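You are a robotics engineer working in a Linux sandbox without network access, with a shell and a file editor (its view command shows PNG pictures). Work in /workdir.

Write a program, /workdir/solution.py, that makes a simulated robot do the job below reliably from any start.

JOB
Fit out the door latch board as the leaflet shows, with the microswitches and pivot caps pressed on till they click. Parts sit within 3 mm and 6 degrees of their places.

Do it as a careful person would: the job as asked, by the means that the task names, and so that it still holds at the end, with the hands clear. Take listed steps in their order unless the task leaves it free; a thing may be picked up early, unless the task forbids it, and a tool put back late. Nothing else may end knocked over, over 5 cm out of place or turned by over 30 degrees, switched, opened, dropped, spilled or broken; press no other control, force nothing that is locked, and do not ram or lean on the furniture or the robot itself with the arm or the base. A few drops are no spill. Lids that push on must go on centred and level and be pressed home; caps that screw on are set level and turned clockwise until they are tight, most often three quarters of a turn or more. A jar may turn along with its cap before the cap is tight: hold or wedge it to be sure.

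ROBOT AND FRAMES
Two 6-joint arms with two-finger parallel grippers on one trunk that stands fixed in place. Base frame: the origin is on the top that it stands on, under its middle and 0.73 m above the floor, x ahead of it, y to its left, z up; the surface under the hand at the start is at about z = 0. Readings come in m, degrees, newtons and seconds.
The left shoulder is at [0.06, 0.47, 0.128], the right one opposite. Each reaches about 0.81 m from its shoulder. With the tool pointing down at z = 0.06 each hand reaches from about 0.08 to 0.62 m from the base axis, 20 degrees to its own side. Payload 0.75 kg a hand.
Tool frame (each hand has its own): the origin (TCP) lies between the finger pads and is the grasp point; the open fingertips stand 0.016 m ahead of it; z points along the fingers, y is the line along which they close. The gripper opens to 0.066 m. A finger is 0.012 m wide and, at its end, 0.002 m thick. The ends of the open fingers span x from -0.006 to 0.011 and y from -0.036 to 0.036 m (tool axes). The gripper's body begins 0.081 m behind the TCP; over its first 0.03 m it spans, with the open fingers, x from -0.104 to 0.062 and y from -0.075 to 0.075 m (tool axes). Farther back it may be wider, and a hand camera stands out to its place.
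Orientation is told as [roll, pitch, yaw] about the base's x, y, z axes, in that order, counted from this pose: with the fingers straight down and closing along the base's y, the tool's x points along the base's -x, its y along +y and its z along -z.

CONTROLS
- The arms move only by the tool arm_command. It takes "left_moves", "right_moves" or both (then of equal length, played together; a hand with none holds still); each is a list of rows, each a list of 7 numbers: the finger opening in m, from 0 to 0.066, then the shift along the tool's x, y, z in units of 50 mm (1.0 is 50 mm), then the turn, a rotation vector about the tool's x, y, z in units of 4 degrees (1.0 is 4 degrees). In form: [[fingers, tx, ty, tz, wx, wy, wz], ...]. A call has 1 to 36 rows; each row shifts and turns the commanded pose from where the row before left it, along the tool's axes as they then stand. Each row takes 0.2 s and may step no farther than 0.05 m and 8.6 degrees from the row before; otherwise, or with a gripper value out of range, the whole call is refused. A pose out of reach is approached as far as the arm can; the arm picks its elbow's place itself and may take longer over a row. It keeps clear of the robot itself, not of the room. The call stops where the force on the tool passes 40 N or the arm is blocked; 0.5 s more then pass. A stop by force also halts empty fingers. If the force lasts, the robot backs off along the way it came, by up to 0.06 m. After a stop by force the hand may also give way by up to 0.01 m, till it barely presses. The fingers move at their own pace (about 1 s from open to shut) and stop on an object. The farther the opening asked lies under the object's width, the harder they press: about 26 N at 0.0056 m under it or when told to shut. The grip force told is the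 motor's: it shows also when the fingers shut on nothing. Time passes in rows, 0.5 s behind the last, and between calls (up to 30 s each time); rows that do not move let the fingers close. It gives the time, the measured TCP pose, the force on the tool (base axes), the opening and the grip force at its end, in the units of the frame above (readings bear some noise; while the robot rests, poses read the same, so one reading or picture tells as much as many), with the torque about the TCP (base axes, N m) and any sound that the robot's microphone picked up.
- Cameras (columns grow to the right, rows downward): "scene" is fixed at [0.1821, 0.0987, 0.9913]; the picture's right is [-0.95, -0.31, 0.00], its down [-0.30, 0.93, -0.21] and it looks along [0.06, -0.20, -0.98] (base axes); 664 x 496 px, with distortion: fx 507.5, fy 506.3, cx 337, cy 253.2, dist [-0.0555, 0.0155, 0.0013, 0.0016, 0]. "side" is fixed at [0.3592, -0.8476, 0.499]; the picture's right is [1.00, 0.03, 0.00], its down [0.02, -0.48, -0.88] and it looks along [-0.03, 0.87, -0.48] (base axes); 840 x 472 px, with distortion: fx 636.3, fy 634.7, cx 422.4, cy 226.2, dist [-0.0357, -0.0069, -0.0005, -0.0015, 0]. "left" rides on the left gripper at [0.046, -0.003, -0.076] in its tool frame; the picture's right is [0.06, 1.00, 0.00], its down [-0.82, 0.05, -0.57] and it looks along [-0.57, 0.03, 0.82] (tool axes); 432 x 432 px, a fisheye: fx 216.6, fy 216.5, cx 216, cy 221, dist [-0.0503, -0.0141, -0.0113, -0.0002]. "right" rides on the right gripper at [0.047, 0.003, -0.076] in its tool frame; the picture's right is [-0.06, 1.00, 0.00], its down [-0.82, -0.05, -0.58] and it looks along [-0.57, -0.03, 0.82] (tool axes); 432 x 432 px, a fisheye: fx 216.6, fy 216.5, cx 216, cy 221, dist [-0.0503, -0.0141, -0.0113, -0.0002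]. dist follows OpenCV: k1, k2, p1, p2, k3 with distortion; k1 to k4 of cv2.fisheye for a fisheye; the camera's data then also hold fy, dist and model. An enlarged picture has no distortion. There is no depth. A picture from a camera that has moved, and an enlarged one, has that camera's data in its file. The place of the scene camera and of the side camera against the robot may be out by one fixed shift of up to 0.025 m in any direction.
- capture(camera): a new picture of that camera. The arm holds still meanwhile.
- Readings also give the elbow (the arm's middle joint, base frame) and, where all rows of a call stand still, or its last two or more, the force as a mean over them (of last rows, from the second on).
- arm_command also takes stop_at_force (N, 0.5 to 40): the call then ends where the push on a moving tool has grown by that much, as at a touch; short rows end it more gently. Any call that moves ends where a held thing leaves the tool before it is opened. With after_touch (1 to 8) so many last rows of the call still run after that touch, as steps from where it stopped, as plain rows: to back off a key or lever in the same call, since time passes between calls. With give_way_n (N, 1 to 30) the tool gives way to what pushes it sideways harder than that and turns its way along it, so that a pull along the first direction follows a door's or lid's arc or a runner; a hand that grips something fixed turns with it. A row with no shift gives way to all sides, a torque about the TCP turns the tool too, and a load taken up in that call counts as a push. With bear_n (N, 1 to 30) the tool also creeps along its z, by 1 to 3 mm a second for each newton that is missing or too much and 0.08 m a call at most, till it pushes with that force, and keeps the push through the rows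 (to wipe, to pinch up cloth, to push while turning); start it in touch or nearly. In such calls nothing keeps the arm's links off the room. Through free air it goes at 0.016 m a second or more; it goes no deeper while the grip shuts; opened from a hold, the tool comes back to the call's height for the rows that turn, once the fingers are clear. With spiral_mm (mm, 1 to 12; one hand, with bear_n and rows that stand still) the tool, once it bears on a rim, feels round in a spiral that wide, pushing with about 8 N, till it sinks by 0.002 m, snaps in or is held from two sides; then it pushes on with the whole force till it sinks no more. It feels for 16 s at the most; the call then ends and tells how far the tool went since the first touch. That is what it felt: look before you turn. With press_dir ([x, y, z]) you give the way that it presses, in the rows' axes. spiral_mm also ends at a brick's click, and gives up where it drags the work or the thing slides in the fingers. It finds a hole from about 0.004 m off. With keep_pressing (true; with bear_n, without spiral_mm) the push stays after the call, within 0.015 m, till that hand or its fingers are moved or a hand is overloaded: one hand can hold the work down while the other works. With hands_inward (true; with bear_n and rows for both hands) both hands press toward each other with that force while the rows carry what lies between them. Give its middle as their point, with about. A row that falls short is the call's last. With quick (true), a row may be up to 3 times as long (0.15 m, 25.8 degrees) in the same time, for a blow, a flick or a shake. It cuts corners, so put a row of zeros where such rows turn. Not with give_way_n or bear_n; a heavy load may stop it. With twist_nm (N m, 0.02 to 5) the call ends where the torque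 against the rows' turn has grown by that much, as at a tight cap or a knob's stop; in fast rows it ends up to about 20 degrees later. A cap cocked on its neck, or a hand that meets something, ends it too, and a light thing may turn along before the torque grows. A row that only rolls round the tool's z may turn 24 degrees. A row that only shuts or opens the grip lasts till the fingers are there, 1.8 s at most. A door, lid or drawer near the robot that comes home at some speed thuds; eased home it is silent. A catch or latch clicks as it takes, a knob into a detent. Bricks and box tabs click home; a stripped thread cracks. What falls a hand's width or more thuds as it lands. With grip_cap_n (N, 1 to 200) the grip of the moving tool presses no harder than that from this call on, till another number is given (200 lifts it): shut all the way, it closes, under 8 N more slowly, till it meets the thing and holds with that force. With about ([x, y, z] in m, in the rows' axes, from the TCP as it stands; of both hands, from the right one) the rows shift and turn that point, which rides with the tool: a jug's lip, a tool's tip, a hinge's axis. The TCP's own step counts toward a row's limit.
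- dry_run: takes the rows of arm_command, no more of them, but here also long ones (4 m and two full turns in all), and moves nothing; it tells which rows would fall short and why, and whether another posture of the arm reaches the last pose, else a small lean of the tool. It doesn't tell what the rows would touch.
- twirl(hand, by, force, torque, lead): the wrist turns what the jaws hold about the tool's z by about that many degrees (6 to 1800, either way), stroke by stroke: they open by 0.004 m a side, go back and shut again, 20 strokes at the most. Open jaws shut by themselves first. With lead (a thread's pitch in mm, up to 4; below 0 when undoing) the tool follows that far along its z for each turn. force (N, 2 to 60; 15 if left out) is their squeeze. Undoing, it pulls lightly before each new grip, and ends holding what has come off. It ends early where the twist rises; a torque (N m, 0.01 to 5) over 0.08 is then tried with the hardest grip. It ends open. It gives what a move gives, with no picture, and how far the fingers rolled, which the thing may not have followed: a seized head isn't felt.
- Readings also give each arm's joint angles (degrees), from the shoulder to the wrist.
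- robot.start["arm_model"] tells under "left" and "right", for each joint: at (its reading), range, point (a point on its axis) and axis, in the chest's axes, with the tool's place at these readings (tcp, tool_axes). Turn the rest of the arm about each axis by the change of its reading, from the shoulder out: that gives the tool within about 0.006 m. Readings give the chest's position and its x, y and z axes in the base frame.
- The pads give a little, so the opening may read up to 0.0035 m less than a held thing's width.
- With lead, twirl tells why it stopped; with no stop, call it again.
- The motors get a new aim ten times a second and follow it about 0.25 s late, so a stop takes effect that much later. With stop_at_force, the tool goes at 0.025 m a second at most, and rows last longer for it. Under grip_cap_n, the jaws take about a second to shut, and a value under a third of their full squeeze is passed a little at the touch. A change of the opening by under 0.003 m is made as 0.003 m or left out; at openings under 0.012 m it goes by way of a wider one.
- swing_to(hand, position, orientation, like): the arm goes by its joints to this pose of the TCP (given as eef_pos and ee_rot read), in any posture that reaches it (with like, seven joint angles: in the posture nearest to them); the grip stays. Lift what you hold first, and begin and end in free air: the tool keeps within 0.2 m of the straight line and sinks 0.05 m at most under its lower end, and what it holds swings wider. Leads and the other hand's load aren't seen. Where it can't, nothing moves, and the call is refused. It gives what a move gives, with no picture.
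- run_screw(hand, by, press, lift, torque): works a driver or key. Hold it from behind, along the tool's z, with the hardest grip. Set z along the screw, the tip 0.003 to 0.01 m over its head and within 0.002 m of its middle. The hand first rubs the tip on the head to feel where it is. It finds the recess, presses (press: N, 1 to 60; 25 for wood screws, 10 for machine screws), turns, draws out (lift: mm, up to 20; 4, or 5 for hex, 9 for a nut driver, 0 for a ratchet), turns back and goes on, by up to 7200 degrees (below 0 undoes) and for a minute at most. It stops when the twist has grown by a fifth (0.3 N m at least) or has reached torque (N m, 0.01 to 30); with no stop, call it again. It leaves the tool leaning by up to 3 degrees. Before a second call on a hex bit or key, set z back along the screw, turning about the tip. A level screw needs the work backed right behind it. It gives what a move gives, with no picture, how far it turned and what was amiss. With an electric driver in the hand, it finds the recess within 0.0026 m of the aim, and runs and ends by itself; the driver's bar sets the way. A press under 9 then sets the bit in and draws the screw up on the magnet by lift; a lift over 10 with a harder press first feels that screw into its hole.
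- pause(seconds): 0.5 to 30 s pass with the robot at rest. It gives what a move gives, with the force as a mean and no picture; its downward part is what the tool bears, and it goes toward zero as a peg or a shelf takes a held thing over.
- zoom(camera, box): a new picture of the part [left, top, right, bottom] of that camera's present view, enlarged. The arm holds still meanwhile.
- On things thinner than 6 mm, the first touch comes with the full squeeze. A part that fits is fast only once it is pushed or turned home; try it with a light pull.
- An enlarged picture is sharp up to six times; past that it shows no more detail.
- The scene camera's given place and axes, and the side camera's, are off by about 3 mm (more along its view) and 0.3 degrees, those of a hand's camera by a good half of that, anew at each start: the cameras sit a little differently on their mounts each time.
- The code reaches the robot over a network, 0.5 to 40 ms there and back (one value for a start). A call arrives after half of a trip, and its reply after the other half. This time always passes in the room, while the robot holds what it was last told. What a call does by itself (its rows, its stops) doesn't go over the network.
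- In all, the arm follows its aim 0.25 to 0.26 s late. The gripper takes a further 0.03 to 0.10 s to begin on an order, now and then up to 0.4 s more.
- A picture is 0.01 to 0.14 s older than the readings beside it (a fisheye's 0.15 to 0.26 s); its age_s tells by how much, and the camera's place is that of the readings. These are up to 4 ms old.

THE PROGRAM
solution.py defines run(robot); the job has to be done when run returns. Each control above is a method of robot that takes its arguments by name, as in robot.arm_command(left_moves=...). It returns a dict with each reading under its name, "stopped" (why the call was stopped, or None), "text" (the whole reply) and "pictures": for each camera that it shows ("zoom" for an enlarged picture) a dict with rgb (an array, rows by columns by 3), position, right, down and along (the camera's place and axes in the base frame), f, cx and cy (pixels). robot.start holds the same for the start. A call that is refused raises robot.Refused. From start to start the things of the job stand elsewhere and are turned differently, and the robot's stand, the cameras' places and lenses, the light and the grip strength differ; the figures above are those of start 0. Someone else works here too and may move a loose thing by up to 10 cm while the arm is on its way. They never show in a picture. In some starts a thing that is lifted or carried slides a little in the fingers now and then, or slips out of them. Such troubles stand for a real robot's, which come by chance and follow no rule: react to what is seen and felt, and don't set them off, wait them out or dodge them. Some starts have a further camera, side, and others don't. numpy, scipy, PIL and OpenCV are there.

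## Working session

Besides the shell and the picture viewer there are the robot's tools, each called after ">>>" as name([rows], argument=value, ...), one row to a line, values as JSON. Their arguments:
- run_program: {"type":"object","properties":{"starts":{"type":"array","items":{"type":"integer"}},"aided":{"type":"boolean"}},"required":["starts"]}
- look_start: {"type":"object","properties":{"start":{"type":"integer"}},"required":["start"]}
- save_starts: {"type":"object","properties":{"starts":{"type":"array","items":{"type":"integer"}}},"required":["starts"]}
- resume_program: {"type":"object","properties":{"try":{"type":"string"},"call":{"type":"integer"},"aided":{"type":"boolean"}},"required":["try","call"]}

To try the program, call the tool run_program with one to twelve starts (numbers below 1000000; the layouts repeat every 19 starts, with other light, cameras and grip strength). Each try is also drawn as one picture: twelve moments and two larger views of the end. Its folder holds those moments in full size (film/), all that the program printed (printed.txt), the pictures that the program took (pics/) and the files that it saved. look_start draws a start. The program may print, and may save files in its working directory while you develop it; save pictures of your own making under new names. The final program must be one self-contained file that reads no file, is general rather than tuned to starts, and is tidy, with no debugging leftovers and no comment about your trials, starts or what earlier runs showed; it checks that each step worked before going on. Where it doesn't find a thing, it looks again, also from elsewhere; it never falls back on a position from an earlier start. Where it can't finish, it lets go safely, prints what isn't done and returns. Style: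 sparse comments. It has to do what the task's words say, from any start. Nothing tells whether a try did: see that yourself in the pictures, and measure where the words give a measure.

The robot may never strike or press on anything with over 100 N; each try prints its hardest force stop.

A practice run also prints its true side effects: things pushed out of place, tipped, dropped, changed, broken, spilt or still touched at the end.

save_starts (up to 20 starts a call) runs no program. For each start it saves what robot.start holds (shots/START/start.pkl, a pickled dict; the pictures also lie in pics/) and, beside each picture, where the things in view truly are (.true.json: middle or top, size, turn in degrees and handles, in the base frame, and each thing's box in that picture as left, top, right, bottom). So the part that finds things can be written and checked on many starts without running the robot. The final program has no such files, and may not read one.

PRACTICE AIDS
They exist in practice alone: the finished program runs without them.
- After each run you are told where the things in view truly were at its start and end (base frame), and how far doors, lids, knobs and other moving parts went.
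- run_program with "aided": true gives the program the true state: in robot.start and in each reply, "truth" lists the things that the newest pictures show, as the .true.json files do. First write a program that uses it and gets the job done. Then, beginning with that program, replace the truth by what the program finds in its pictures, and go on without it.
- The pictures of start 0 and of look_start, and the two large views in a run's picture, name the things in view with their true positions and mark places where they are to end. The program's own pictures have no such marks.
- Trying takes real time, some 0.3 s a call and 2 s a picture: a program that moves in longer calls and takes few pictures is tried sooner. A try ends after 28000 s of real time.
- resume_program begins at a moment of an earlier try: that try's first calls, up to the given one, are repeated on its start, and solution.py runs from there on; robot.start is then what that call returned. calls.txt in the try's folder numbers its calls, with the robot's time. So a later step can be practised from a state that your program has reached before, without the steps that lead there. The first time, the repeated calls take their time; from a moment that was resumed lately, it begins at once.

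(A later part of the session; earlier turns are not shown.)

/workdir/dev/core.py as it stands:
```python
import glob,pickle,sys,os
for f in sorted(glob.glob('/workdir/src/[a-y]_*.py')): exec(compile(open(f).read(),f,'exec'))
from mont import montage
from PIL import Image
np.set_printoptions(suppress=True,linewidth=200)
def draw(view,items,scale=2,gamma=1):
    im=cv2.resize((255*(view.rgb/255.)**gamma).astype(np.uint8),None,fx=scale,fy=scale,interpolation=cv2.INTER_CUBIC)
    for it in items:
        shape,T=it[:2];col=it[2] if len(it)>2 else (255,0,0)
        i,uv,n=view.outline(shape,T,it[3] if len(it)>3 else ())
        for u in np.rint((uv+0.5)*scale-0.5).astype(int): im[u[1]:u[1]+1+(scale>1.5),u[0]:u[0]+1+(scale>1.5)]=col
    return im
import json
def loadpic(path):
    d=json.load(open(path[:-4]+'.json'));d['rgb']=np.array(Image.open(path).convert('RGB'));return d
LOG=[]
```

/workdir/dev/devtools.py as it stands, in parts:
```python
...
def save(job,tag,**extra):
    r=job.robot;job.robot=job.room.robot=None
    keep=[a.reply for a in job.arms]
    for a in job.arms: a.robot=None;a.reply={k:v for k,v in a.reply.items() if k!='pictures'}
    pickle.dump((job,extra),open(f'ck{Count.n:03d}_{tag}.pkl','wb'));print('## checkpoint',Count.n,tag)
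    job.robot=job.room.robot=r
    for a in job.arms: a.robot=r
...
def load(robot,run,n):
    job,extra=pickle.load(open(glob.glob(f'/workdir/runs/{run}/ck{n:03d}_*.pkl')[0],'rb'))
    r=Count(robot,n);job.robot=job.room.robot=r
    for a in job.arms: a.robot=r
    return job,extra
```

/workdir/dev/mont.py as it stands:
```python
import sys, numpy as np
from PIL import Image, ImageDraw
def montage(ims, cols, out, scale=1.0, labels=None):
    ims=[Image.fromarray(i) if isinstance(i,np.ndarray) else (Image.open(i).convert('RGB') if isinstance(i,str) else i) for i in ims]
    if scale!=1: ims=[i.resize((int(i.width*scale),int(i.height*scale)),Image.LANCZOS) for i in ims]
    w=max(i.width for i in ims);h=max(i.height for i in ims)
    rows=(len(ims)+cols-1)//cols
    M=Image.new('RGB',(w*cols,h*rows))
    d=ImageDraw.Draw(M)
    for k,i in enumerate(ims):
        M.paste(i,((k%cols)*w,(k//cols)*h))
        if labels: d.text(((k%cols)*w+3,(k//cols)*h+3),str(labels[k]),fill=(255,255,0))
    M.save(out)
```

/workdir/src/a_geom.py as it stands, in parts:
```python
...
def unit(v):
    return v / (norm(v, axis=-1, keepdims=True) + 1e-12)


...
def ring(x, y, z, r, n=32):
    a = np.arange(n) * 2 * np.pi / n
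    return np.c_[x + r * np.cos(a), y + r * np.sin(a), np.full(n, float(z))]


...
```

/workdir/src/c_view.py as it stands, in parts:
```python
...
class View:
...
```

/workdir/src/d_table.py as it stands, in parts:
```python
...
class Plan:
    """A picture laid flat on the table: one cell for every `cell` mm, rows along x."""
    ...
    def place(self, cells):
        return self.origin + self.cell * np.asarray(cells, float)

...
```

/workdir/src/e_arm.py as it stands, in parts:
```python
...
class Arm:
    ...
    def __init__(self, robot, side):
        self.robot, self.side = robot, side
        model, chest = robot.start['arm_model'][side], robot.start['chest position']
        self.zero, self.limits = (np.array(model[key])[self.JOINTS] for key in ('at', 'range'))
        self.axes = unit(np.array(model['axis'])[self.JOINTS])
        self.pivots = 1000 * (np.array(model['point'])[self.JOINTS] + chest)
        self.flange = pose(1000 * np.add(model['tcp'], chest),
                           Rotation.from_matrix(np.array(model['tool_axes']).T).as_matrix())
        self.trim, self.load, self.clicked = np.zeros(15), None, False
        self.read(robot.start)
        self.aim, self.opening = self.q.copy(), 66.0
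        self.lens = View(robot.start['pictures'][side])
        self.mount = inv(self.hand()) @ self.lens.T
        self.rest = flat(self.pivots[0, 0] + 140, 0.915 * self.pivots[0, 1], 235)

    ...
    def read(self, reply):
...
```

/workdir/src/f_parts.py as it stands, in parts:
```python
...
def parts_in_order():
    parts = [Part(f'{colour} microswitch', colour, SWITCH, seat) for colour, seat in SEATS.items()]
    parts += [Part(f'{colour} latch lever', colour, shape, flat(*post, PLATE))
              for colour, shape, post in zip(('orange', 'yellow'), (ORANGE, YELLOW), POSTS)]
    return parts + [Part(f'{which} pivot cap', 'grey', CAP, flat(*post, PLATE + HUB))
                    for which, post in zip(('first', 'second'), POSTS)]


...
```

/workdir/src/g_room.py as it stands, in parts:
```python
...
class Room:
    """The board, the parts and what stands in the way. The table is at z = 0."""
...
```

View /workdir/v/a.png

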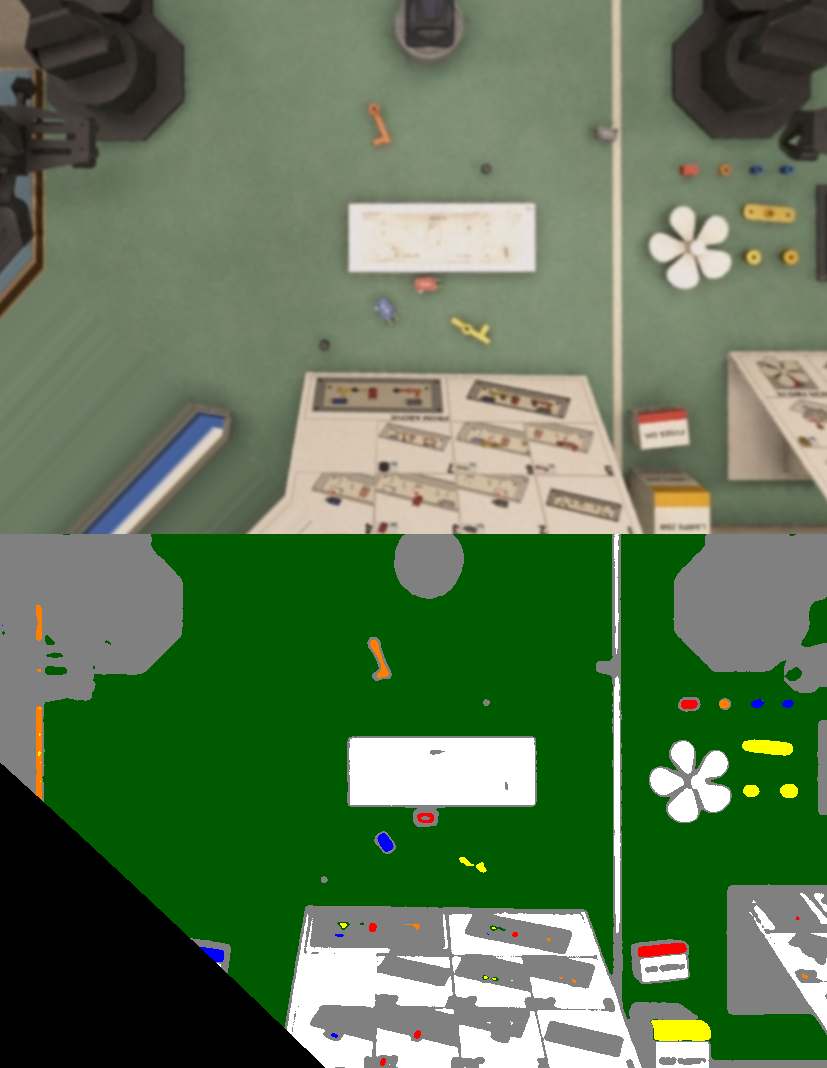

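>>> save_starts(starts=[1000,1001,1002,1003,1004,1005,1006,1007,1008,1009,1010,1011,1012,1013,1014,1015,1016,1017,1018,1019])

```text
shots/1000: start.pkl, pics/000_scene.true.json, pics/000_right.true.json, pics/000_left.true.json, pics/000_side.true.json
shots/1001: start.pkl, pics/000_scene.true.json, pics/000_right.true.json, pics/000_left.true.json, pics/000_side.true.json
shots/1002: start.pkl, pics/000_scene.true.json, pics/000_right.true.json, pics/000_left.true.json, pics/000_side.true.json
shots/1003: start.pkl, pics/000_scene.true.json, pics/000_right.true.json, pics/000_left.true.json, pics/000_side.true.json
shots/1004: start.pkl, pics/000_scene.true.json, pics/000_right.true.json, pics/000_left.true.json, pics/000_side.true.json
shots/1005: start.pkl, pics/000_scene.true.json, pics/000_right.true.json, pics/000_left.true.json, pics/000_side.true.json
shots/1006: start.pkl, pics/000_scene.true.json, pics/000_right.true.json, pics/000_left.true.json, pics/000_side.true.json
shots/1007: start.pkl, pics/000_scene.true.json, pics/000_right.true.json, pics/000_left.true.json, pics/000_side.true.json
shots/1008: start.pkl, pics/000_scene.true.json, pics/000_right.true.json, pics/000_left.true.json, pics/000_side.true.json
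shots/1009: start.pkl, pics/000_scene.true.json, pics/000_right.true.json, pics/000_left.true.json, pics/000_side.true.json
shots/1010: start.pkl, pics/000_scene.true.json, pics/000_right.true.json, pics/000_left.true.json, pics/000_side.true.json
shots/1011: start.pkl, pics/000_scene.true.json, pics/000_right.true.json, pics/000_left.true.json, pics/000_side.true.json
shots/1012: start.pkl, pics/000_scene.true.json, pics/000_right.true.json, pics/000_left.true.json, pics/000_side.true.json
shots/1013: start.pkl, pics/000_scene.true.json, pics/000_right.true.json, pics/000_left.true.json, pics/000_side.true.json
shots/1014: start.pkl, pics/000_scene.true.json, pics/000_right.true.json, pics/000_left.true.json, pics/000_side.true.json
shots/1015: start.pkl, pics/000_scene.true.json, pics/000_right.true.json, pics/000_left.true.json, pics/000_side.true.json
shots/1016: start.pkl, pics/000_scene.true.json, pics/000_right.true.json, pics/000_left.true.json, pics/000_side.true.json
shots/1017: start.pkl, pics/000_scene.true.json, pics/000_right.true.json, pics/000_left.true.json, pics/000_side.true.json
shots/1018: start.pkl, pics/000_scene.true.json, pics/000_right.true.json, pics/000_left.true.json, pics/000_side.true.json
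shots/1019: start.pkl, pics/000_scene.true.json, pics/000_right.true.json, pics/000_left.true.json, pics/000_side.true.json
```

>>> save_starts(starts=[1020,1021,1022,1023,1024,1025,1026,1027,1028,1029,1030,1031,1032,1033,1034,1035,1036,1037,1038,1039])

```text
shots/1020: start.pkl, pics/000_scene.true.json, pics/000_right.true.json, pics/000_left.true.json, pics/000_side.true.json
shots/1021: start.pkl, pics/000_scene.true.json, pics/000_right.true.json, pics/000_left.true.json, pics/000_side.true.json
shots/1022: start.pkl, pics/000_scene.true.json, pics/000_right.true.json, pics/000_left.true.json, pics/000_side.true.json
shots/1023: start.pkl, pics/000_scene.true.json, pics/000_right.true.json, pics/000_left.true.json, pics/000_side.true.json
shots/1024: start.pkl, pics/000_scene.true.json, pics/000_right.true.json, pics/000_left.true.json, pics/000_side.true.json
shots/1025: start.pkl, pics/000_scene.true.json, pics/000_right.true.json, pics/000_left.true.json, pics/000_side.true.json
shots/1026: start.pkl, pics/000_scene.true.json, pics/000_right.true.json, pics/000_left.true.json, pics/000_side.true.json
shots/1027: start.pkl, pics/000_scene.true.json, pics/000_right.true.json, pics/000_left.true.json, pics/000_side.true.json
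shots/1028: start.pkl, pics/000_scene.true.json, pics/000_right.true.json, pics/000_left.true.json, pics/000_side.true.json
shots/1029: start.pkl, pics/000_scene.true.json, pics/000_right.true.json, pics/000_left.true.json, pics/000_side.true.json
shots/1030: start.pkl, pics/000_scene.true.json, pics/000_right.true.json, pics/000_left.true.json, pics/000_side.true.json
shots/1031: start.pkl, pics/000_scene.true.json, pics/000_right.true.json, pics/000_left.true.json, pics/000_side.true.json
shots/1032: start.pkl, pics/000_scene.true.json, pics/000_right.true.json, pics/000_left.true.json, pics/000_side.true.json
shots/1033: start.pkl, pics/000_scene.true.json, pics/000_right.true.json, pics/000_left.true.json, pics/000_side.true.json
shots/1034: start.pkl, pics/000_scene.true.json, pics/000_right.true.json, pics/000_left.true.json, pics/000_side.true.json
shots/1035: start.pkl, pics/000_scene.true.json, pics/000_right.true.json, pics/000_left.true.json, pics/000_side.true.json
shots/1036: start.pkl, pics/000_scene.true.json, pics/000_right.true.json, pics/000_left.true.json, pics/000_side.true.json
shots/1037: start.pkl, pics/000_scene.true.json, pics/000_right.true.json, pics/000_left.true.json, pics/000_side.true.json
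shots/1038: start.pkl, pics/000_scene.true.json, pics/000_right.true.json, pics/000_left.true.json, pics/000_side.true.json
shots/1039: start.pkl, pics/000_scene.true.json, pics/000_right.true.json, pics/000_left.true.json, pics/000_side.true.json
```

```bash
cd /workdir && cat > dev/t23.py <<'EOF'
from core import *
ims=[];S=list(range(1000,1040))
for s in S:
    im=np.array(Image.open(f'/workdir/shots/{s}/pics/000_scene.png').convert('RGB'))
    im=cv2.resize(im,(240,180),interpolation=cv2.INTER_AREA);cv2.putText(im,f'{s} L{s%19}',(2,14),0,0.5,(255,0,0),1);ims.append(im)
    tr=json.load(open(f'/workdir/shots/{s}/pics/000_scene.true.json'))
    d=json.load(open(f'/workdir/shots/{s}/pics/000_scene.json'))
    if s%19 in(12,13): print(s,np.round(d['position'],2),[(t['name'][:6],t['centre'][:2]) for t in tr['things'][:4]])
Image.fromarray(np.vstack([np.hstack(ims[i:i+8]) for i in range(0,40,8)])).save('/workdir/v/a.png')
EOF
cd dev && OMP_NUM_THREADS=1 python t23.py
```

```text
1000 [-0.02  0.25  0.96] [('orange', [0.141, -0.077]), ('yellow', [0.444, 0.067]), ('grey m', [0.152, 0.263]), ('red mi', [0.38, 0.001])]
1001 [-0.08 -0.05  0.97] [('orange', [0.294, -0.226]), ('yellow', [0.198, 0.004]), ('grey m', [0.174, 0.245]), ('red mi', [0.36, -0.337])]
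1019 [-0.06  0.17  0.96] [('orange', [0.141, -0.077]), ('yellow', [0.444, 0.067]), ('grey m', [0.152, 0.263]), ('red mi', [0.38, 0.001])]
1020 [0.07 0.02 1.02] [('orange', [0.294, -0.226]), ('yellow', [0.198, 0.004]), ('grey m', [0.174, 0.245]), ('red mi', [0.36, -0.337])]
1038 [-0.1   0.19  0.94] [('orange', [0.141, -0.077]), ('yellow', [0.444, 0.066]), ('grey m', [0.152, 0.263]), ('red mi', [0.38, 0.0])]
1039 [-0.06 -0.11  0.98] [('orange', [0.294, -0.226]), ('yellow', [0.198, 0.004]), ('grey m', [0.175, 0.245]), ('red mi', [0.36, -0.337])]
```

View /workdir/v/a.png

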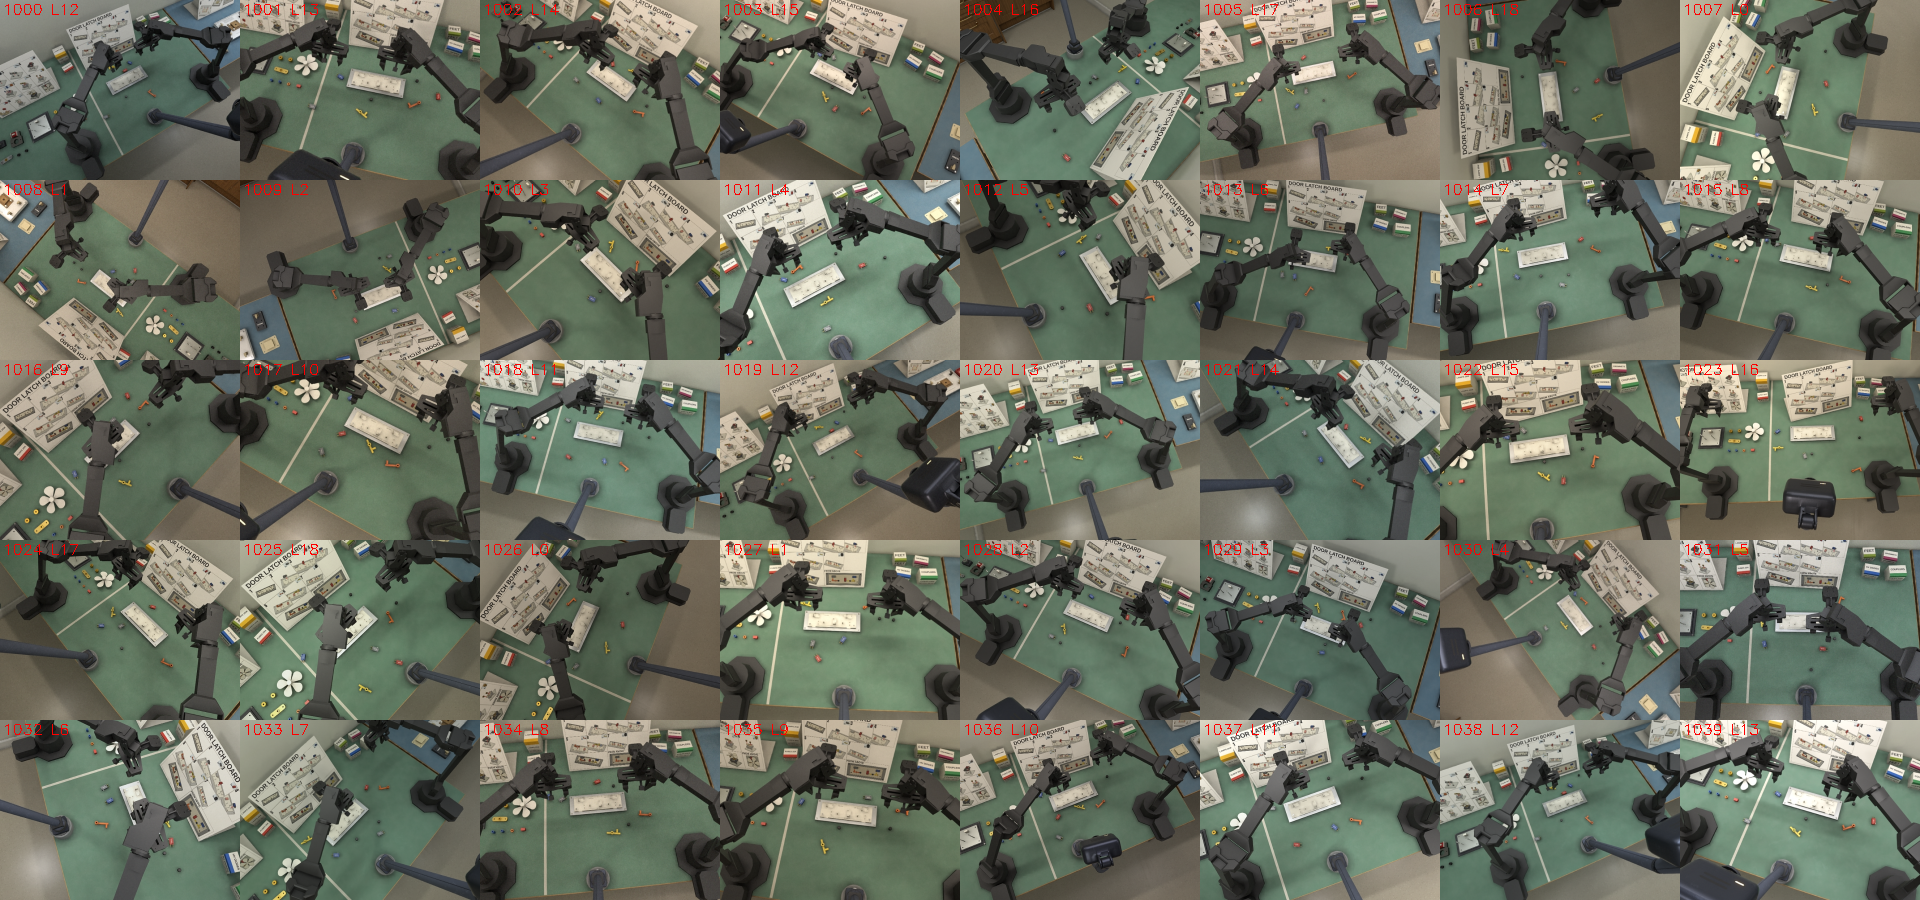

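```bash
cd /workdir && cat > dev/t24.py <<'EOF'
from core import *
import time
def blobs(plan, part, board):
    """Middles of the patches that stand out on all sides and have the part's colour, likeliest first."""
    cap = part.shape is CAP
    colour = cv2.GaussianBlur(np.dstack([plan.hue, 0.35 * plan.light]), (0, 0), (2.0 if cap else 4.0) / plan.cell)
    n = int((part.shape.radius + 10) / plan.cell)
    padded = np.pad(colour, ((n, n), (n, n), (0, 0)), 'edge')
    h, w = plan.seen.shape
    steps = np.rint(ring(n, n, 0, n, 24)[:, :2]).astype(int)
    change = np.array([norm(padded[i:i + h, j:j + w] - colour, axis=2) for i, j in steps])
    stands_out = np.minimum(np.maximum(change[:12], change[12:]).min(0), np.percentile(change, 25, axis=0))
    tint = np.array(TINTS['black' if cap else part.colour])
    angle = np.degrees(np.arccos(np.clip(unit(colour) @ unit(tint), -1, 1)))
    size = np.log(norm(colour, axis=2) / norm(tint) + 1e-3)
    score = np.minimum(stands_out / (norm(colour, axis=2) + 0.03), 1) * np.exp(-(angle / 40) ** 2 - (size / 1.2) ** 2) * plan.seen
    score = score.astype(np.float32)
    k = 2 * int(part.shape.radius / plan.cell) + 1
    peaks = np.argwhere((score >= cv2.dilate(score, np.ones((k, k), np.uint8))) & (score > 0.1))
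    peaks = peaks[np.argsort(-score[tuple(peaks.T)])]
    return [plan.place(p) for p in peaks], score[tuple(peaks.T)], colour
TINTS={'grey':(0.2,0.14,0.03),'red':(0.7,0.1,0.0),'blue':(0.05,0.4,0),'orange':(0.45,-0.15,0.05),'yellow':(0.2,-0.3,0.1),'black':(0.12,0.1,-0.25)}
if __name__=='__main__':
  res={}
  for s in list(range(19))+list(range(1000,1040)):
    v=View(loadpic(f'/workdir/shots/{s}/pics/000_scene.png'))
    tr=json.load(open(f'/workdir/shots/{s}/pics/000_scene.true.json'))['things']
    plan=Plan(v,v.T,Room.AREA,2.0)
    out=''
    for part in parts_in_order()[:6]:
        t0=time.time();spots,sc,colour=blobs(plan,part,None);dt=time.time()-t0
        spots=np.array(spots)
        for t in tr:
            if t['name']==part.name or (part.shape is CAP and t['name']=='pivot cap'):
                c=np.array(t['centre'][:2])*1000
                d=norm(spots-c,axis=1);k=np.flatnonzero(d<38)
                if len(k):
                    k=k[0];col=colour[tuple(np.rint((spots[k]-plan.origin)/plan.cell).astype(int))]
                    res.setdefault(part.name,[]).append(np.r_[col,sc[k],k]);out+=f' {part.name[:4]} {k}({sc[k]:.2f})'
                else: out+=f' {part.name[:4]} --'
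    print(s,out,round(dt,2))
  for k,r in res.items(): print(k,np.percentile(r,[10,50,90],axis=0).round(2).tolist())
EOF
cd dev && OMP_NUM_THREADS=1 python t24.py
```

```text
0  grey 0(0.88) red  0(0.96) blue 2(0.81) oran 0(0.90) yell 2(0.89) firs 56(0.60) firs 0(0.88) 0.2
1  grey 0(0.88) red  0(0.95) blue 0(0.90) oran 0(0.80) yell 0(0.91) firs 36(0.58) firs 13(0.68) 0.22
2  grey 0(0.86) red  0(0.76) blue 4(0.78) oran -- yell 1(0.90) firs 30(0.59) firs 21(0.66) 0.21
3  grey 0(0.82) red  1(0.92) blue 0(0.89) oran 0(0.91) yell 2(0.87) firs 30(0.69) firs 9(0.76) 0.21
4  grey 0(0.81) red  0(0.94) blue 0(0.89) oran -- yell 1(0.90) firs 13(0.71) firs 2(0.83) 0.21
5  grey 1(0.86) red  0(0.94) blue 0(0.92) oran 1(0.80) yell 0(0.85) firs 1(0.85) firs 17(0.70) 0.2
6  grey 0(0.86) red  1(0.85) blue 0(0.92) oran 0(0.93) yell 1(0.92) firs 2(0.83) firs 50(0.60) 0.21
7  grey 0(0.81) red  0(0.93) blue 0(0.92) oran 0(0.90) yell 1(0.84) firs 2(0.78) firs 1(0.85) 0.21
8  grey 0(0.84) red  1(0.94) blue 2(0.82) oran 0(0.90) yell 0(0.86) firs 0(0.86) firs 14(0.70) 0.2
9  grey 0(0.79) red  0(0.94) blue 0(0.92) oran -- yell -- firs 5(0.75) firs 1(0.77) 0.2
10  grey 0(0.93) red  1(0.94) blue 1(0.83) oran 0(0.91) yell 1(0.85) firs 2(0.82) firs 1(0.84) 0.2
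11  grey 0(0.82) red  0(0.95) blue 0(0.86) oran 0(0.93) yell 3(0.85) firs 0(0.84) firs 17(0.70) 0.21
12  grey 3(0.72) red  2(0.72) blue 1(0.78) oran 0(0.91) yell 0(0.89) firs 5(0.69) firs 4(0.69) 0.2
13  grey 8(0.74) red  1(0.93) blue 0(0.91) oran -- yell 1(0.91) firs 1(0.81) firs 39(0.63) 0.21
14  grey 0(0.87) red  0(0.94) blue 0(0.90) oran 0(0.91) yell 1(0.89) firs 21(0.71) firs 2(0.81) 0.22
15  grey 0(0.87) red  1(0.94) blue 1(0.88) oran 0(0.88) yell 1(0.88) firs 65(0.52) firs 12(0.71) 0.22
16  grey 2(0.83) red  1(0.92) blue 0(0.92) oran 0(0.91) yell 0(0.91) firs 1(0.83) firs 5(0.77) 0.21
17  grey 0(0.87) red  2(0.69) blue 0(0.89) oran 0(0.92) yell 0(0.85) firs 0(0.89) firs 11(0.76) 0.21
18  grey 1(0.84) red  0(0.95) blue 2(0.88) oran 0(0.86) yell 0(0.84) firs 0(0.88) firs 8(0.73) 0.21
1000  grey 0(0.77) red  0(0.75) blue 0(0.92) oran 0(0.92) yell 2(0.85) firs 4(0.75) firs 14(0.70) 0.22
1001  grey 4(0.75) red  1(0.94) blue 0(0.90) oran -- yell 1(0.89) firs 2(0.82) firs 32(0.68) 0.23
1002  grey 1(0.86) red  1(0.79) blue 0(0.92) oran 0(0.91) yell -- firs 2(0.78) firs 41(0.61) 0.22
1003  grey 0(0.82) red  1(0.94) blue 0(0.89) oran 0(0.89) yell -- firs 45(0.56) firs 5(0.71) 0.22
1004  grey 0(0.90) red  0(0.95) blue 0(0.91) oran 3(0.60) yell 0(0.85) firs 11(0.77) firs 3(0.82) 0.22
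1005  grey 0(0.87) red  0(0.93) blue 0(0.92) oran 0(0.84) yell 4(0.85) firs 54(0.57) firs 42(0.60) 0.21
1006  grey 0(0.82) red  0(0.94) blue 2(0.73) oran -- yell 2(0.85) firs 1(0.85) firs 27(0.62) 0.22
1007  grey 0(0.86) red  0(0.95) blue 3(0.66) oran 0(0.92) yell 2(0.89) firs 0(0.88) firs 2(0.82) 0.21
1008  grey 5(0.69) red  0(0.94) blue 1(0.89) oran 0(0.91) yell 2(0.88) firs 0(0.81) firs 5(0.73) 0.22
1009  grey 0(0.90) red  1(0.91) blue 1(0.85) oran 0(0.89) yell 2(0.85) firs 1(0.79) firs 88(0.34) 0.23
1010  grey 6(0.79) red  -- blue 0(0.91) oran -- yell 1(0.85) firs 47(0.58) firs 2(0.81) 0.22
1011  grey 1(0.82) red  0(0.95) blue 0(0.92) oran -- yell 1(0.88) firs 3(0.85) firs 1(0.89) 0.22
1012  grey 0(0.86) red  0(0.94) blue 0(0.93) oran -- yell 1(0.85) firs 0(0.89) firs 9(0.69) 0.21
1013  grey 1(0.86) red  10(0.48) blue 0(0.91) oran 0(0.93) yell 2(0.90) firs 38(0.58) firs 80(0.42) 0.22
1014  grey 2(0.78) red  1(0.93) blue 0(0.91) oran 1(0.88) yell 1(0.88) firs 28(0.68) firs 18(0.71) 0.22
1015  grey 1(0.87) red  1(0.79) blue 0(0.89) oran 1(0.89) yell 2(0.87) firs 31(0.68) firs 36(0.67) 0.21
1016  grey 3(0.73) red  0(0.93) blue 0(0.90) oran 0(0.89) yell 2(0.87) firs 53(0.55) firs 16(0.74) 0.21
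1017  grey 1(0.89) red  0(0.95) blue 0(0.92) oran -- yell 3(0.84) firs 23(0.67) firs 3(0.80) 0.21
1018  grey 0(0.87) red  0(0.95) blue 1(0.85) oran 0(0.93) yell 1(0.85) firs 4(0.79) firs 3(0.79) 0.21
1019  grey 11(0.70) red  1(0.75) blue 0(0.91) oran 0(0.92) yell 0(0.88) firs 8(0.74) firs 2(0.79) 0.21
1020  grey 7(0.73) red  1(0.90) blue 0(0.89) oran -- yell 0(0.90) firs 5(0.74) firs 33(0.62) 0.21
1021  grey 0(0.86) red  1(0.92) blue 0(0.92) oran 1(0.86) yell 1(0.87) firs 6(0.76) firs 0(0.83) 0.21
1022  grey 0(0.85) red  0(0.95) blue 0(0.91) oran -- yell 0(0.89) firs 84(0.49) firs 4(0.78) 0.21
1023  grey 0(0.78) red  1(0.92) blue 0(0.91) oran 1(0.86) yell -- firs 1(0.78) firs 2(0.76) 0.22
1024  grey 1(0.89) red  0(0.93) blue 0(0.92) oran -- yell 1(0.83) firs 8(0.75) firs 0(0.84) 0.21
1025  grey 0(0.85) red  0(0.95) blue 0(0.90) oran -- yell 3(0.88) firs 0(0.95) firs 6(0.72) 0.21
1026  grey 0(0.88) red  0(0.95) blue 2(0.80) oran 0(0.91) yell 4(0.89) firs 48(0.60) firs 1(0.83) 0.22
1027  grey 0(0.88) red  0(0.94) blue 0(0.88) oran 1(0.85) yell 0(0.94) firs 4(0.82) firs 9(0.77) 0.23
1028  grey 0(0.87) red  1(0.87) blue 0(0.92) oran 0(0.86) yell 0(0.86) firs 0(0.85) firs 3(0.76) 0.23
1029  grey 48(0.44) red  1(0.81) blue 0(0.92) oran 0(0.86) yell 1(0.89) firs 37(0.60) firs 1(0.85) 0.22
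1030  grey 1(0.76) red  1(0.94) blue 0(0.91) oran 0(0.93) yell 1(0.90) firs 4(0.72) firs 0(0.86) 0.22
1031  grey 15(0.64) red  0(0.93) blue 0(0.93) oran 0(0.83) yell -- firs 4(0.76) firs 7(0.70) 0.23
1032  grey 2(0.86) red  1(0.86) blue 0(0.92) oran 0(0.92) yell 0(0.86) firs 6(0.75) firs 1(0.82) 0.23
1033  grey 0(0.82) red  0(0.92) blue 1(0.89) oran 0(0.90) yell 3(0.86) firs 1(0.85) firs 3(0.76) 0.22
1034  grey 0(0.89) red  1(0.93) blue -- oran -- yell 0(0.89) firs 3(0.84) firs 17(0.70) 0.23
1035  grey 0(0.84) red  -- blue 0(0.91) oran 2(0.82) yell 0(0.89) firs 44(0.64) firs 29(0.69) 0.23
1036  grey 0(0.89) red  0(0.94) blue 0(0.92) oran 0(0.90) yell 3(0.88) firs 3(0.78) firs 29(0.66) 0.24
1037  grey 0(0.83) red  0(0.95) blue 0(0.89) oran -- yell -- firs 1(0.84) firs 26(0.67) 0.24
1038  grey 6(0.72) red  1(0.75) blue 0(0.92) oran 0(0.92) yell 0(0.84) firs 3(0.77) firs 4(0.76) 0.24
1039  grey 8(0.72) red  0(0.94) blue 0(0.90) oran 1(0.87) yell 1(0.89) firs 8(0.80) firs 28(0.71) 0.22
grey microswitch [[0.17, 0.12, 0.03, 0.72, 0.0], [0.19, 0.14, 0.04, 0.84, 0.0], [0.2, 0.14, 0.05, 0.89, 6.2]]
red microswitch [[0.66, 0.04, -0.01, 0.76, 0.0], [0.72, 0.07, 0.01, 0.94, 0.0], [0.78, 0.08, 0.02, 0.95, 1.0]]
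blue microswitch [[0.04, 0.36, -0.02, 0.82, 0.0], [0.07, 0.4, 0.0, 0.91, 0.0], [0.08, 0.45, 0.03, 0.92, 2.0]]
orange latch lever [[0.44, -0.19, -0.04, 0.83, 0.0], [0.48, -0.16, 0.01, 0.9, 0.0], [0.52, -0.13, 0.03, 0.93, 1.0]]
yellow latch lever [[0.19, -0.36, 0.04, 0.85, 0.0], [0.2, -0.33, 0.06, 0.88, 1.0], [0.23, -0.31, 0.08, 0.9, 3.0]]
first pivot cap [[0.09, 0.04, -0.29, 0.6, 0.0], [0.14, 0.06, -0.23, 0.76, 5.0], [0.17, 0.09, -0.17, 0.85, 42.6]]
```

```bash
cd /workdir && python - <<'EOF'
s=open('dev/t24.py').read()
a=s.index('def blobs');b=s.index("if __name__")
s=s[:a]+'''def blobs(plan, part, board):
    """Middles of the patches that stand out on all sides and have the part's colour, likeliest first."""
    colour = np.dstack([plan.hue, 0.35 * plan.light, plan.mat | ~plan.seen]).astype(np.float32)
    colour = cv2.GaussianBlur(colour, (0, 0), min(part.shape.radius / 5, 4) / plan.cell)
    n = int((part.shape.radius + 7) / plan.cell)
    padded = np.pad(colour, ((n, n), (n, n), (0, 0)), 'edge')
    h, w = plan.seen.shape
    around = np.array([padded[i:i + h, j:j + w] for i, j in np.rint(ring(n, n, 0, n, 24)[:, :2]).astype(int)])
    colour, tint = colour[..., :3], np.array(TINTS['black' if part.shape is CAP else part.colour])
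    change = norm(around[..., :3] - colour, axis=3)
    stands_out = np.minimum(np.maximum(change[:12], change[12:]).min(0) / (norm(colour, axis=2) + 0.03), 1)
    likeness = np.exp(4 * (unit(colour) @ unit(tint) - 1) - np.log(norm(colour, axis=2) / norm(tint) + 1e-3) ** 2)
    score = (plan.seen * stands_out * likeness * (0.3 + 0.7 * around[..., 3].mean(0))).astype(np.float32)
    peaks = np.argwhere((score >= cv2.dilate(score, np.ones((n | 1, n | 1), np.uint8))) & (score > 0.1))
    peaks = peaks[np.argsort(-score[tuple(peaks.T)])]
    return [plan.place(p) for p in peaks], score[tuple(peaks.T)], colour
TINTS={'grey':(0.19,0.14,0.04),'red':(0.72,0.07,0.0),'blue':(0.07,0.4,0),'orange':(0.48,-0.16,0.01),'yellow':(0.2,-0.33,0.06),'black':(0.14,0.06,-0.23)}
'''+s[b:]
open('dev/t24.py','w').write(s)
EOF
cd dev && OMP_NUM_THREADS=1 python t24.py
```

```text
0  grey 0(0.87) red  0(0.94) blue 0(0.68) oran 0(0.87) yell 1(0.88) firs 3(0.65) firs 0(0.86) 0.19
1  grey 0(0.89) red  0(0.94) blue 0(0.82) oran -- yell 0(0.87) firs 2(0.65) firs 3(0.63) 0.26
2  grey 0(0.87) red  0(0.74) blue 0(0.76) oran -- yell 0(0.87) firs 3(0.64) firs 6(0.60) 0.2
3  grey 0(0.80) red  1(0.80) blue 0(0.87) oran -- yell 1(0.74) firs 1(0.76) firs 11(0.51) 0.2
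4  grey 0(0.84) red  1(0.93) blue 0(0.85) oran -- yell 0(0.88) firs 4(0.68) firs 0(0.84) 0.2
5  grey 0(0.82) red  1(0.93) blue 0(0.90) oran 3(0.67) yell 0(0.84) firs 0(0.88) firs 1(0.71) 0.19
6  grey 0(0.87) red  2(0.65) blue 0(0.91) oran 0(0.89) yell 3(0.66) firs 0(0.83) firs 1(0.73) 0.2
7  grey 0(0.82) red  1(0.91) blue 0(0.91) oran 0(0.87) yell 0(0.84) firs 1(0.82) firs 0(0.87) 0.2
8  grey 0(0.75) red  1(0.94) blue 2(0.41) oran 1(0.87) yell 0(0.86) firs 0(0.91) firs 2(0.71) 0.2
9  grey 0(0.80) red  1(0.93) blue 0(0.90) oran 1(0.88) yell -- firs 0(0.81) firs 1(0.79) 0.22
10  grey 0(0.93) red  1(0.92) blue 2(0.40) oran 0(0.88) yell 0(0.86) firs 0(0.94) firs 1(0.89) 0.21
11  grey 0(0.73) red  0(0.93) blue 0(0.85) oran 0(0.89) yell 1(0.81) firs 0(0.91) firs 1(0.79) 0.19
12  grey 0(0.74) red  1(0.67) blue 1(0.64) oran 0(0.89) yell 0(0.88) firs 1(0.71) firs 0(0.76) 0.19
13  grey 0(0.73) red  1(0.86) blue 0(0.91) oran 2(0.86) yell 0(0.90) firs 11(0.48) firs 1(0.74) 0.19
14  grey 0(0.89) red  1(0.92) blue 0(0.89) oran 1(0.88) yell 0(0.88) firs 2(0.76) firs 0(0.84) 0.22
15  grey 0(0.87) red  1(0.90) blue 0(0.56) oran 0(0.87) yell 0(0.88) firs 4(0.68) firs 0(0.77) 0.2
16  grey 0(0.83) red  1(0.90) blue 0(0.89) oran 1(0.85) yell 0(0.87) firs 0(0.86) firs 1(0.85) 0.2
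17  grey 0(0.87) red  1(0.67) blue 0(0.88) oran 1(0.88) yell 1(0.84) firs 0(0.99) firs 1(0.82) 0.19
18  grey 0(0.85) red  0(0.94) blue 0(0.75) oran 0(0.87) yell 0(0.85) firs 0(0.93) firs 1(0.76) 0.2
1000  grey 0(0.73) red  0(0.74) blue 0(0.91) oran 0(0.89) yell 1(0.54) firs 1(0.74) firs 3(0.66) 0.21
1001  grey 0(0.71) red  1(0.93) blue 0(0.90) oran 2(0.84) yell 0(0.87) firs 0(0.87) firs 1(0.73) 0.19
1002  grey 0(0.87) red  1(0.71) blue 0(0.91) oran 0(0.87) yell -- firs 0(0.82) firs 2(0.66) 0.19
1003  grey 0(0.74) red  1(0.88) blue 0(0.61) oran 0(0.84) yell 0(0.87) firs 2(0.63) firs 1(0.78) 0.19
1004  grey 0(0.90) red  0(0.92) blue 0(0.86) oran 5(0.38) yell 1(0.76) firs 1(0.78) firs 0(0.84) 0.19
1005  grey 0(0.87) red  1(0.92) blue 0(0.92) oran 1(0.83) yell 1(0.85) firs 4(0.64) firs 5(0.63) 0.19
1006  grey 0(0.85) red  0(0.93) blue 1(0.52) oran -- yell 0(0.85) firs 0(0.91) firs 24(0.42) 0.2
1007  grey 0(0.74) red  0(0.94) blue 0(0.50) oran 0(0.87) yell 0(0.87) firs 0(0.95) firs 1(0.83) 0.19
1008  grey 4(0.51) red  1(0.92) blue 0(0.90) oran 2(0.84) yell 1(0.85) firs 0(0.85) firs 1(0.76) 0.2
1009  grey 0(0.92) red  1(0.89) blue 0(0.84) oran 1(0.83) yell 1(0.85) firs 0(0.84) firs 27(0.39) 0.19
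1010  grey 0(0.78) red  -- blue 0(0.89) oran -- yell -- firs 2(0.73) firs 0(0.85) 0.19
1011  grey 0(0.84) red  0(0.94) blue 0(0.91) oran 1(0.76) yell 0(0.86) firs 1(0.88) firs 0(0.90) 0.2
1012  grey 0(0.85) red  1(0.93) blue 0(0.90) oran -- yell 0(0.84) firs 0(0.89) firs 1(0.71) 0.19
1013  grey 0(0.87) red  6(0.24) blue 0(0.89) oran 1(0.89) yell 4(0.76) firs 3(0.63) firs 64(0.30) 0.19
1014  grey 0(0.80) red  1(0.92) blue 0(0.90) oran 0(0.86) yell 0(0.86) firs 1(0.73) firs 2(0.72) 0.19
1015  grey 0(0.72) red  1(0.76) blue 2(0.58) oran 1(0.87) yell 0(0.87) firs 4(0.60) firs 0(0.76) 0.19
1016  grey 1(0.67) red  0(0.92) blue 0(0.90) oran 0(0.85) yell 1(0.87) firs 1(0.71) firs 0(0.76) 0.21
1017  grey 0(0.89) red  1(0.92) blue 1(0.69) oran 2(0.86) yell 0(0.85) firs 1(0.78) firs 0(0.83) 0.22
1018  grey 0(0.89) red  1(0.94) blue 0(0.85) oran 0(0.89) yell 0(0.78) firs 0(0.86) firs 1(0.85) 0.21
1019  grey 0(0.66) red  1(0.73) blue 0(0.89) oran 1(0.89) yell 0(0.86) firs 1(0.76) firs 0(0.84) 0.19
1020  grey 0(0.72) red  1(0.79) blue 0(0.89) oran 1(0.87) yell 0(0.88) firs 9(0.50) firs 0(0.71) 0.24
1021  grey 0(0.88) red  1(0.92) blue 0(0.91) oran 1(0.85) yell 0(0.85) firs 2(0.75) firs 1(0.76) 0.2
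1022  grey 0(0.75) red  1(0.94) blue 0(0.60) oran 0(0.89) yell 0(0.88) firs 7(0.63) firs 0(0.83) 0.21
1023  grey 0(0.78) red  1(0.90) blue 0(0.88) oran 1(0.84) yell 1(0.85) firs 0(0.83) firs 1(0.80) 0.23
1024  grey 0(0.89) red  1(0.92) blue 0(0.92) oran 1(0.86) yell 0(0.85) firs 1(0.78) firs 0(0.88) 0.22
1025  grey 0(0.87) red  0(0.95) blue 1(0.76) oran -- yell 1(0.87) firs 0(0.97) firs 1(0.82) 0.23
1026  grey 0(0.89) red  0(0.93) blue 0(0.62) oran 0(0.87) yell 1(0.87) firs 54(0.36) firs 0(0.88) 0.31
1027  grey 0(0.90) red  1(0.92) blue 0(0.89) oran 2(0.71) yell 1(0.62) firs 0(0.83) firs 1(0.81) 0.24
1028  grey 0(0.87) red  1(0.75) blue 0(0.91) oran 0(0.86) yell 1(0.85) firs 0(0.87) firs 1(0.81) 0.23
1029  grey 22(0.40) red  1(0.77) blue 0(0.91) oran 0(0.88) yell 0(0.87) firs 1(0.68) firs 0(0.86) 0.21
1030  grey 0(0.79) red  1(0.91) blue 0(0.89) oran 0(0.89) yell 0(0.86) firs 2(0.76) firs 0(0.89) 0.2
1031  grey 26(0.36) red  0(0.92) blue 0(0.91) oran 0(0.77) yell -- firs 0(0.82) firs 3(0.69) 0.21
1032  grey 0(0.86) red  1(0.78) blue 0(0.90) oran 0(0.88) yell 0(0.64) firs 1(0.78) firs 0(0.86) 0.21
1033  grey 0(0.82) red  0(0.91) blue 0(0.88) oran 1(0.86) yell 4(0.73) firs 0(0.82) firs 1(0.78) 0.21
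1034  grey 0(0.85) red  1(0.92) blue 3(0.43) oran 2(0.87) yell 0(0.87) firs 0(0.91) firs 1(0.71) 0.21
1035  grey 0(0.84) red  -- blue 0(0.90) oran 0(0.77) yell 0(0.88) firs 1(0.76) firs 0(0.79) 0.28
1036  grey 0(0.91) red  0(0.92) blue 0(0.67) oran 1(0.85) yell 0(0.86) firs 0(0.80) firs 1(0.78) 0.2
1037  grey 0(0.70) red  0(0.93) blue 0(0.89) oran 0(0.89) yell -- firs 0(0.89) firs 1(0.76) 0.2
1038  grey 0(0.73) red  1(0.74) blue 0(0.92) oran 1(0.88) yell 0(0.71) firs 0(0.79) firs 1(0.78) 0.21
1039  grey 0(0.71) red  1(0.94) blue 0(0.89) oran 2(0.83) yell 0(0.89) firs 0(0.82) firs 1(0.76) 0.2
grey microswitch [[0.17, 0.13, 0.04, 0.71, 0.0], [0.19, 0.14, 0.05, 0.84, 0.0], [0.2, 0.15, 0.06, 0.89, 0.0]]
red microswitch [[0.64, 0.04, -0.04, 0.73, 0.0], [0.72, 0.06, 0.01, 0.92, 1.0], [0.79, 0.08, 0.03, 0.94, 1.0]]
blue microswitch [[0.05, 0.36, -0.01, 0.57, 0.0], [0.07, 0.41, 0.01, 0.89, 0.0], [0.1, 0.45, 0.04, 0.91, 1.0]]
orange latch lever [[0.47, -0.19, -0.06, 0.77, 0.0], [0.49, -0.17, -0.01, 0.87, 1.0], [0.52, -0.15, 0.01, 0.89, 2.0]]
yellow latch lever [[0.19, -0.37, 0.03, 0.74, 0.0], [0.21, -0.35, 0.04, 0.86, 0.0], [0.24, -0.33, 0.06, 0.88, 1.0]]
first pivot cap [[0.11, 0.04, -0.27, 0.63, 0.0], [0.14, 0.06, -0.22, 0.78, 1.0], [0.16, 0.08, -0.16, 0.89, 4.0]]
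```

```bash
cd /workdir && grep -E "press|check|heard" runs/017_start6/printed.txt | cut -c1-330; echo; grep -h "press" runs/017_start*/printed.txt | grep True | python -c "
import sys,re
for l in sys.stdin:
    m=re.findall(r'\((-?[\d.]+) F(-?\d+)\)',l); print(m[-2:],end=' | ')
"; echo; grep -h "gap " runs/017_start*/printed.txt | grep -v held | cut -c1-200 | sort | uniq -c | sort -rn | head -5; tail -n +1 runs/017_start6/calls.txt | sed -n 380,420p | cut -c1-150
```

```text
## checkpoint 75 cal
## checkpoint 101 hover
    heard: snap 133.3
   press (4.5 F1)(1.6 F6)(1.5 F7)(1.6 F9)(1.4 F15)(1.3 F16)(1.3 F19)(0.4 F20) True [-8.4 10.7 19.5]
   check 0.87 [ 0.2  0.   0.1  0.1 -1.   0.3]
## checkpoint 153 hover
    heard: snap 190.0
   press (3.8 F1)(1.8 F2)(1.5 F9)(1.5 F12)(1.5 F15)(1.2 F19)(1.2 F18)(-0.4 F21) True [-3.7 -5.1 20.7]
   check 0.88 [-0.1 -0.1  0.4 -0.6 -0.3 -0.1]
## checkpoint 207 hover
    heard: snap 254.0
   press (4.4 F2)(2.2 F2)(1.9 F10)(1.8 F13)(1.7 F17)(1.7 F20)(1.5 F23)(0.6 F25) True [-7.3 -8.8 25.2]
   check 0.94 [-0.1 -0.2  0.6 -0.5 -0.2  0. ]
## checkpoint 239 setback
## checkpoint 273 hover
   press (16.9 F2)(14.2 F3)(11.9 F3)(9.0 F2)(5.1 F2)(2.5 F3)(-0.9 F5)(-1.4 F8)(-1.4 F11) False [ 0.  -1.6 11.1]
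   check 0.64 [-0.1  0.3 -0.7  0.2  0.4 -0.4]
## checkpoint 329 hover
   press (17.5 F3)(14.0 F2)(9.7 F3)(8.0 F3)(2.8 F2)(0.1 F7)(0.0 F9)(0.1 F10) False [-1.  -0.7 10.3]
   check 0.73 [ 0.2  0.   0.1  0.2 -0.   0.1]
## checkpoint 389 hover
   press (3.1 F2)(1.4 F6)(1.4 F6)(1.3 F12)(1.5 F10)(1.4 F15)(1.2 F19)(1.2 F18)(0.9 F20)(-2.7 F21)(-2.9 F22)(-2.9 F23)(-2.9 F25)(-2.8 F31)(-2.8 F32)(-2.9 F28)(-2.9 F35) False [-3.  -3.1 34.8]
   check 0.82 [ 0.2 -0.3  1.3  0.8 -0.2 -0. ]
## checkpoint 449 hover
    heard: snap 507.8
   press (3.4 F2)(1.8 F6)(1.7 F8)(1.5 F14)(0.5 F15) True [-2.  -3.1 15.4]
   check 0.72 [ 0.3 -0.1  0.4  0.  -0.8  0. ]

[('1.1', '17'), ('0.1', '20')] | [('0.9', '22'), ('-0.0', '22')] | [('1.4', '20'), ('0.3', '24')] | [('1.0', '14'), ('0.0', '14')] | [('1.1', '14'), ('0.2', '16')] | [('1.3', '19'), ('0.3', '21')] | [('1.2', '23'), ('0.4', '28')] | [('1.3', '24'), ('0.5', '26')] | [('1.2', '17'), ('0.1', '18')] | [('1.3', '15'), ('0.4', '18')] | [('1.3', '19'), ('0.5', '24')] | [('0.8', '18'), ('-0.0', '21')] | [('1.7', '19'), ('0.5', '21')] | [('1.2', '18'), ('-1.1', '20')] | [('1.2', '17'), ('0.3', '20')] | [('2.1', '16'), ('1.0', '15')] | [('1.4', '25'), ('0.4', '25')] | [('1.4', '24'), ('0.7', '26')] | [('1.2', '19'), ('0.1', '23')] | [('1.5', '21'), ('-0.2', '24')] | [('1.1', '24'), ('-0.6', '25')] | [('1.2', '15'), ('0.1', '20')] | [('1.5', '22'), ('1.3', '22')] | [('1.7', '12'), ('0.4', '15')] | [('1.2', '17'), ('0.1', '20')] | [('1.4', '25'), ('0.5', '24')] | [('1.1', '29'), ('0.0', '30')] | [('1.8', '24'), ('1.0', '27')] | [('1.8', '10'), ('0.9', '12')] | [('1.7', '10'), ('0.7', '12')] | [('1.3', '22'), ('0.4', '26')] | [('1.3', '17'), ('0.1', '20')] | [('1.5', '19'), ('0.6', '21')] | [('1.6', '13'), ('0.6', '17')] | [('1.3', '17'), ('0.4', '20')]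 | [('1.3', '19'), ('0.4', '20')] | [('1.2', '18'), ('-0.4', '21')] | [('1.5', '23'), ('0.6', '25')] | [('1.5', '14'), ('0.5', '15')] | [('1.7', '18'), ('0.5', '23')] | [('1.3', '19'), ('0.1', '22')] | [('1.2', '14'), ('0.2', '17')] | [('1.2', '19'), ('-0.0', '20')] | [('1.6', '12'), ('0.6', '14')] | [('1.6', '19'), ('0.7', '20')] | [('1.4', '22'), ('0.3', '24')] | [('1.4', '17'), ('0.4', '22')] | [('1.0', '17'), ('-0.3', '21')] | [('1.5', '11'), ('0.4', '14')] | [('1.4', '19'), ('0.4', '23')] | [('1.5', '24'), ('0.2', '25')] | [('1.4', '26'), ('0.2', '26')] | [('1.2', '16'), ('0.0', '20')] | [('1.4', '14'), ('0.4', '12')] | 
     21    gap 13.799999999999999 
     17    gap 16.8 
     15    gap 14.0 
     13    gap 16.9 
      9    gap 17.0 
380 429.2 s arm_command
381 430.3 s arm_command
382 431.5 s arm_command
383 432.4 s arm_command
384 436.4 s arm_command
385 437.5 s arm_command
386 438.6 s pause
387 438.6 s zoom
388 438.7 s capture
389 438.8 s zoom
390 439.9 s arm_command
391 440.8 s arm_command
392 441.8 s arm_command
393 442.7 s arm_command
394 443.6 s arm_command
395 444.6 s arm_command
396 445.5 s arm_command
397 446.5 s arm_command
398 447.4 s arm_command
399 448.3 s arm_command
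400 449.3 s arm_command
401 450.2 s arm_command
402 451.1 s arm_command
403 452.1 s arm_command
404 453.0 s arm_command
405 454.0 s arm_command
406 454.9 s arm_command
407 455.9 s arm_command
408 456.8 s arm_command
409 457.7 s arm_command
410 458.7 s arm_command
411 459.6 s arm_command
412 460.6 s arm_command
413 461.8 s arm_command
414 462.9 s arm_command
415 464.3 s arm_command
416 465.4 s arm_command
417 466.5 s arm_command
418 467.7 s arm_command
419 468.6 s arm_command
420 469.7 s pause
```

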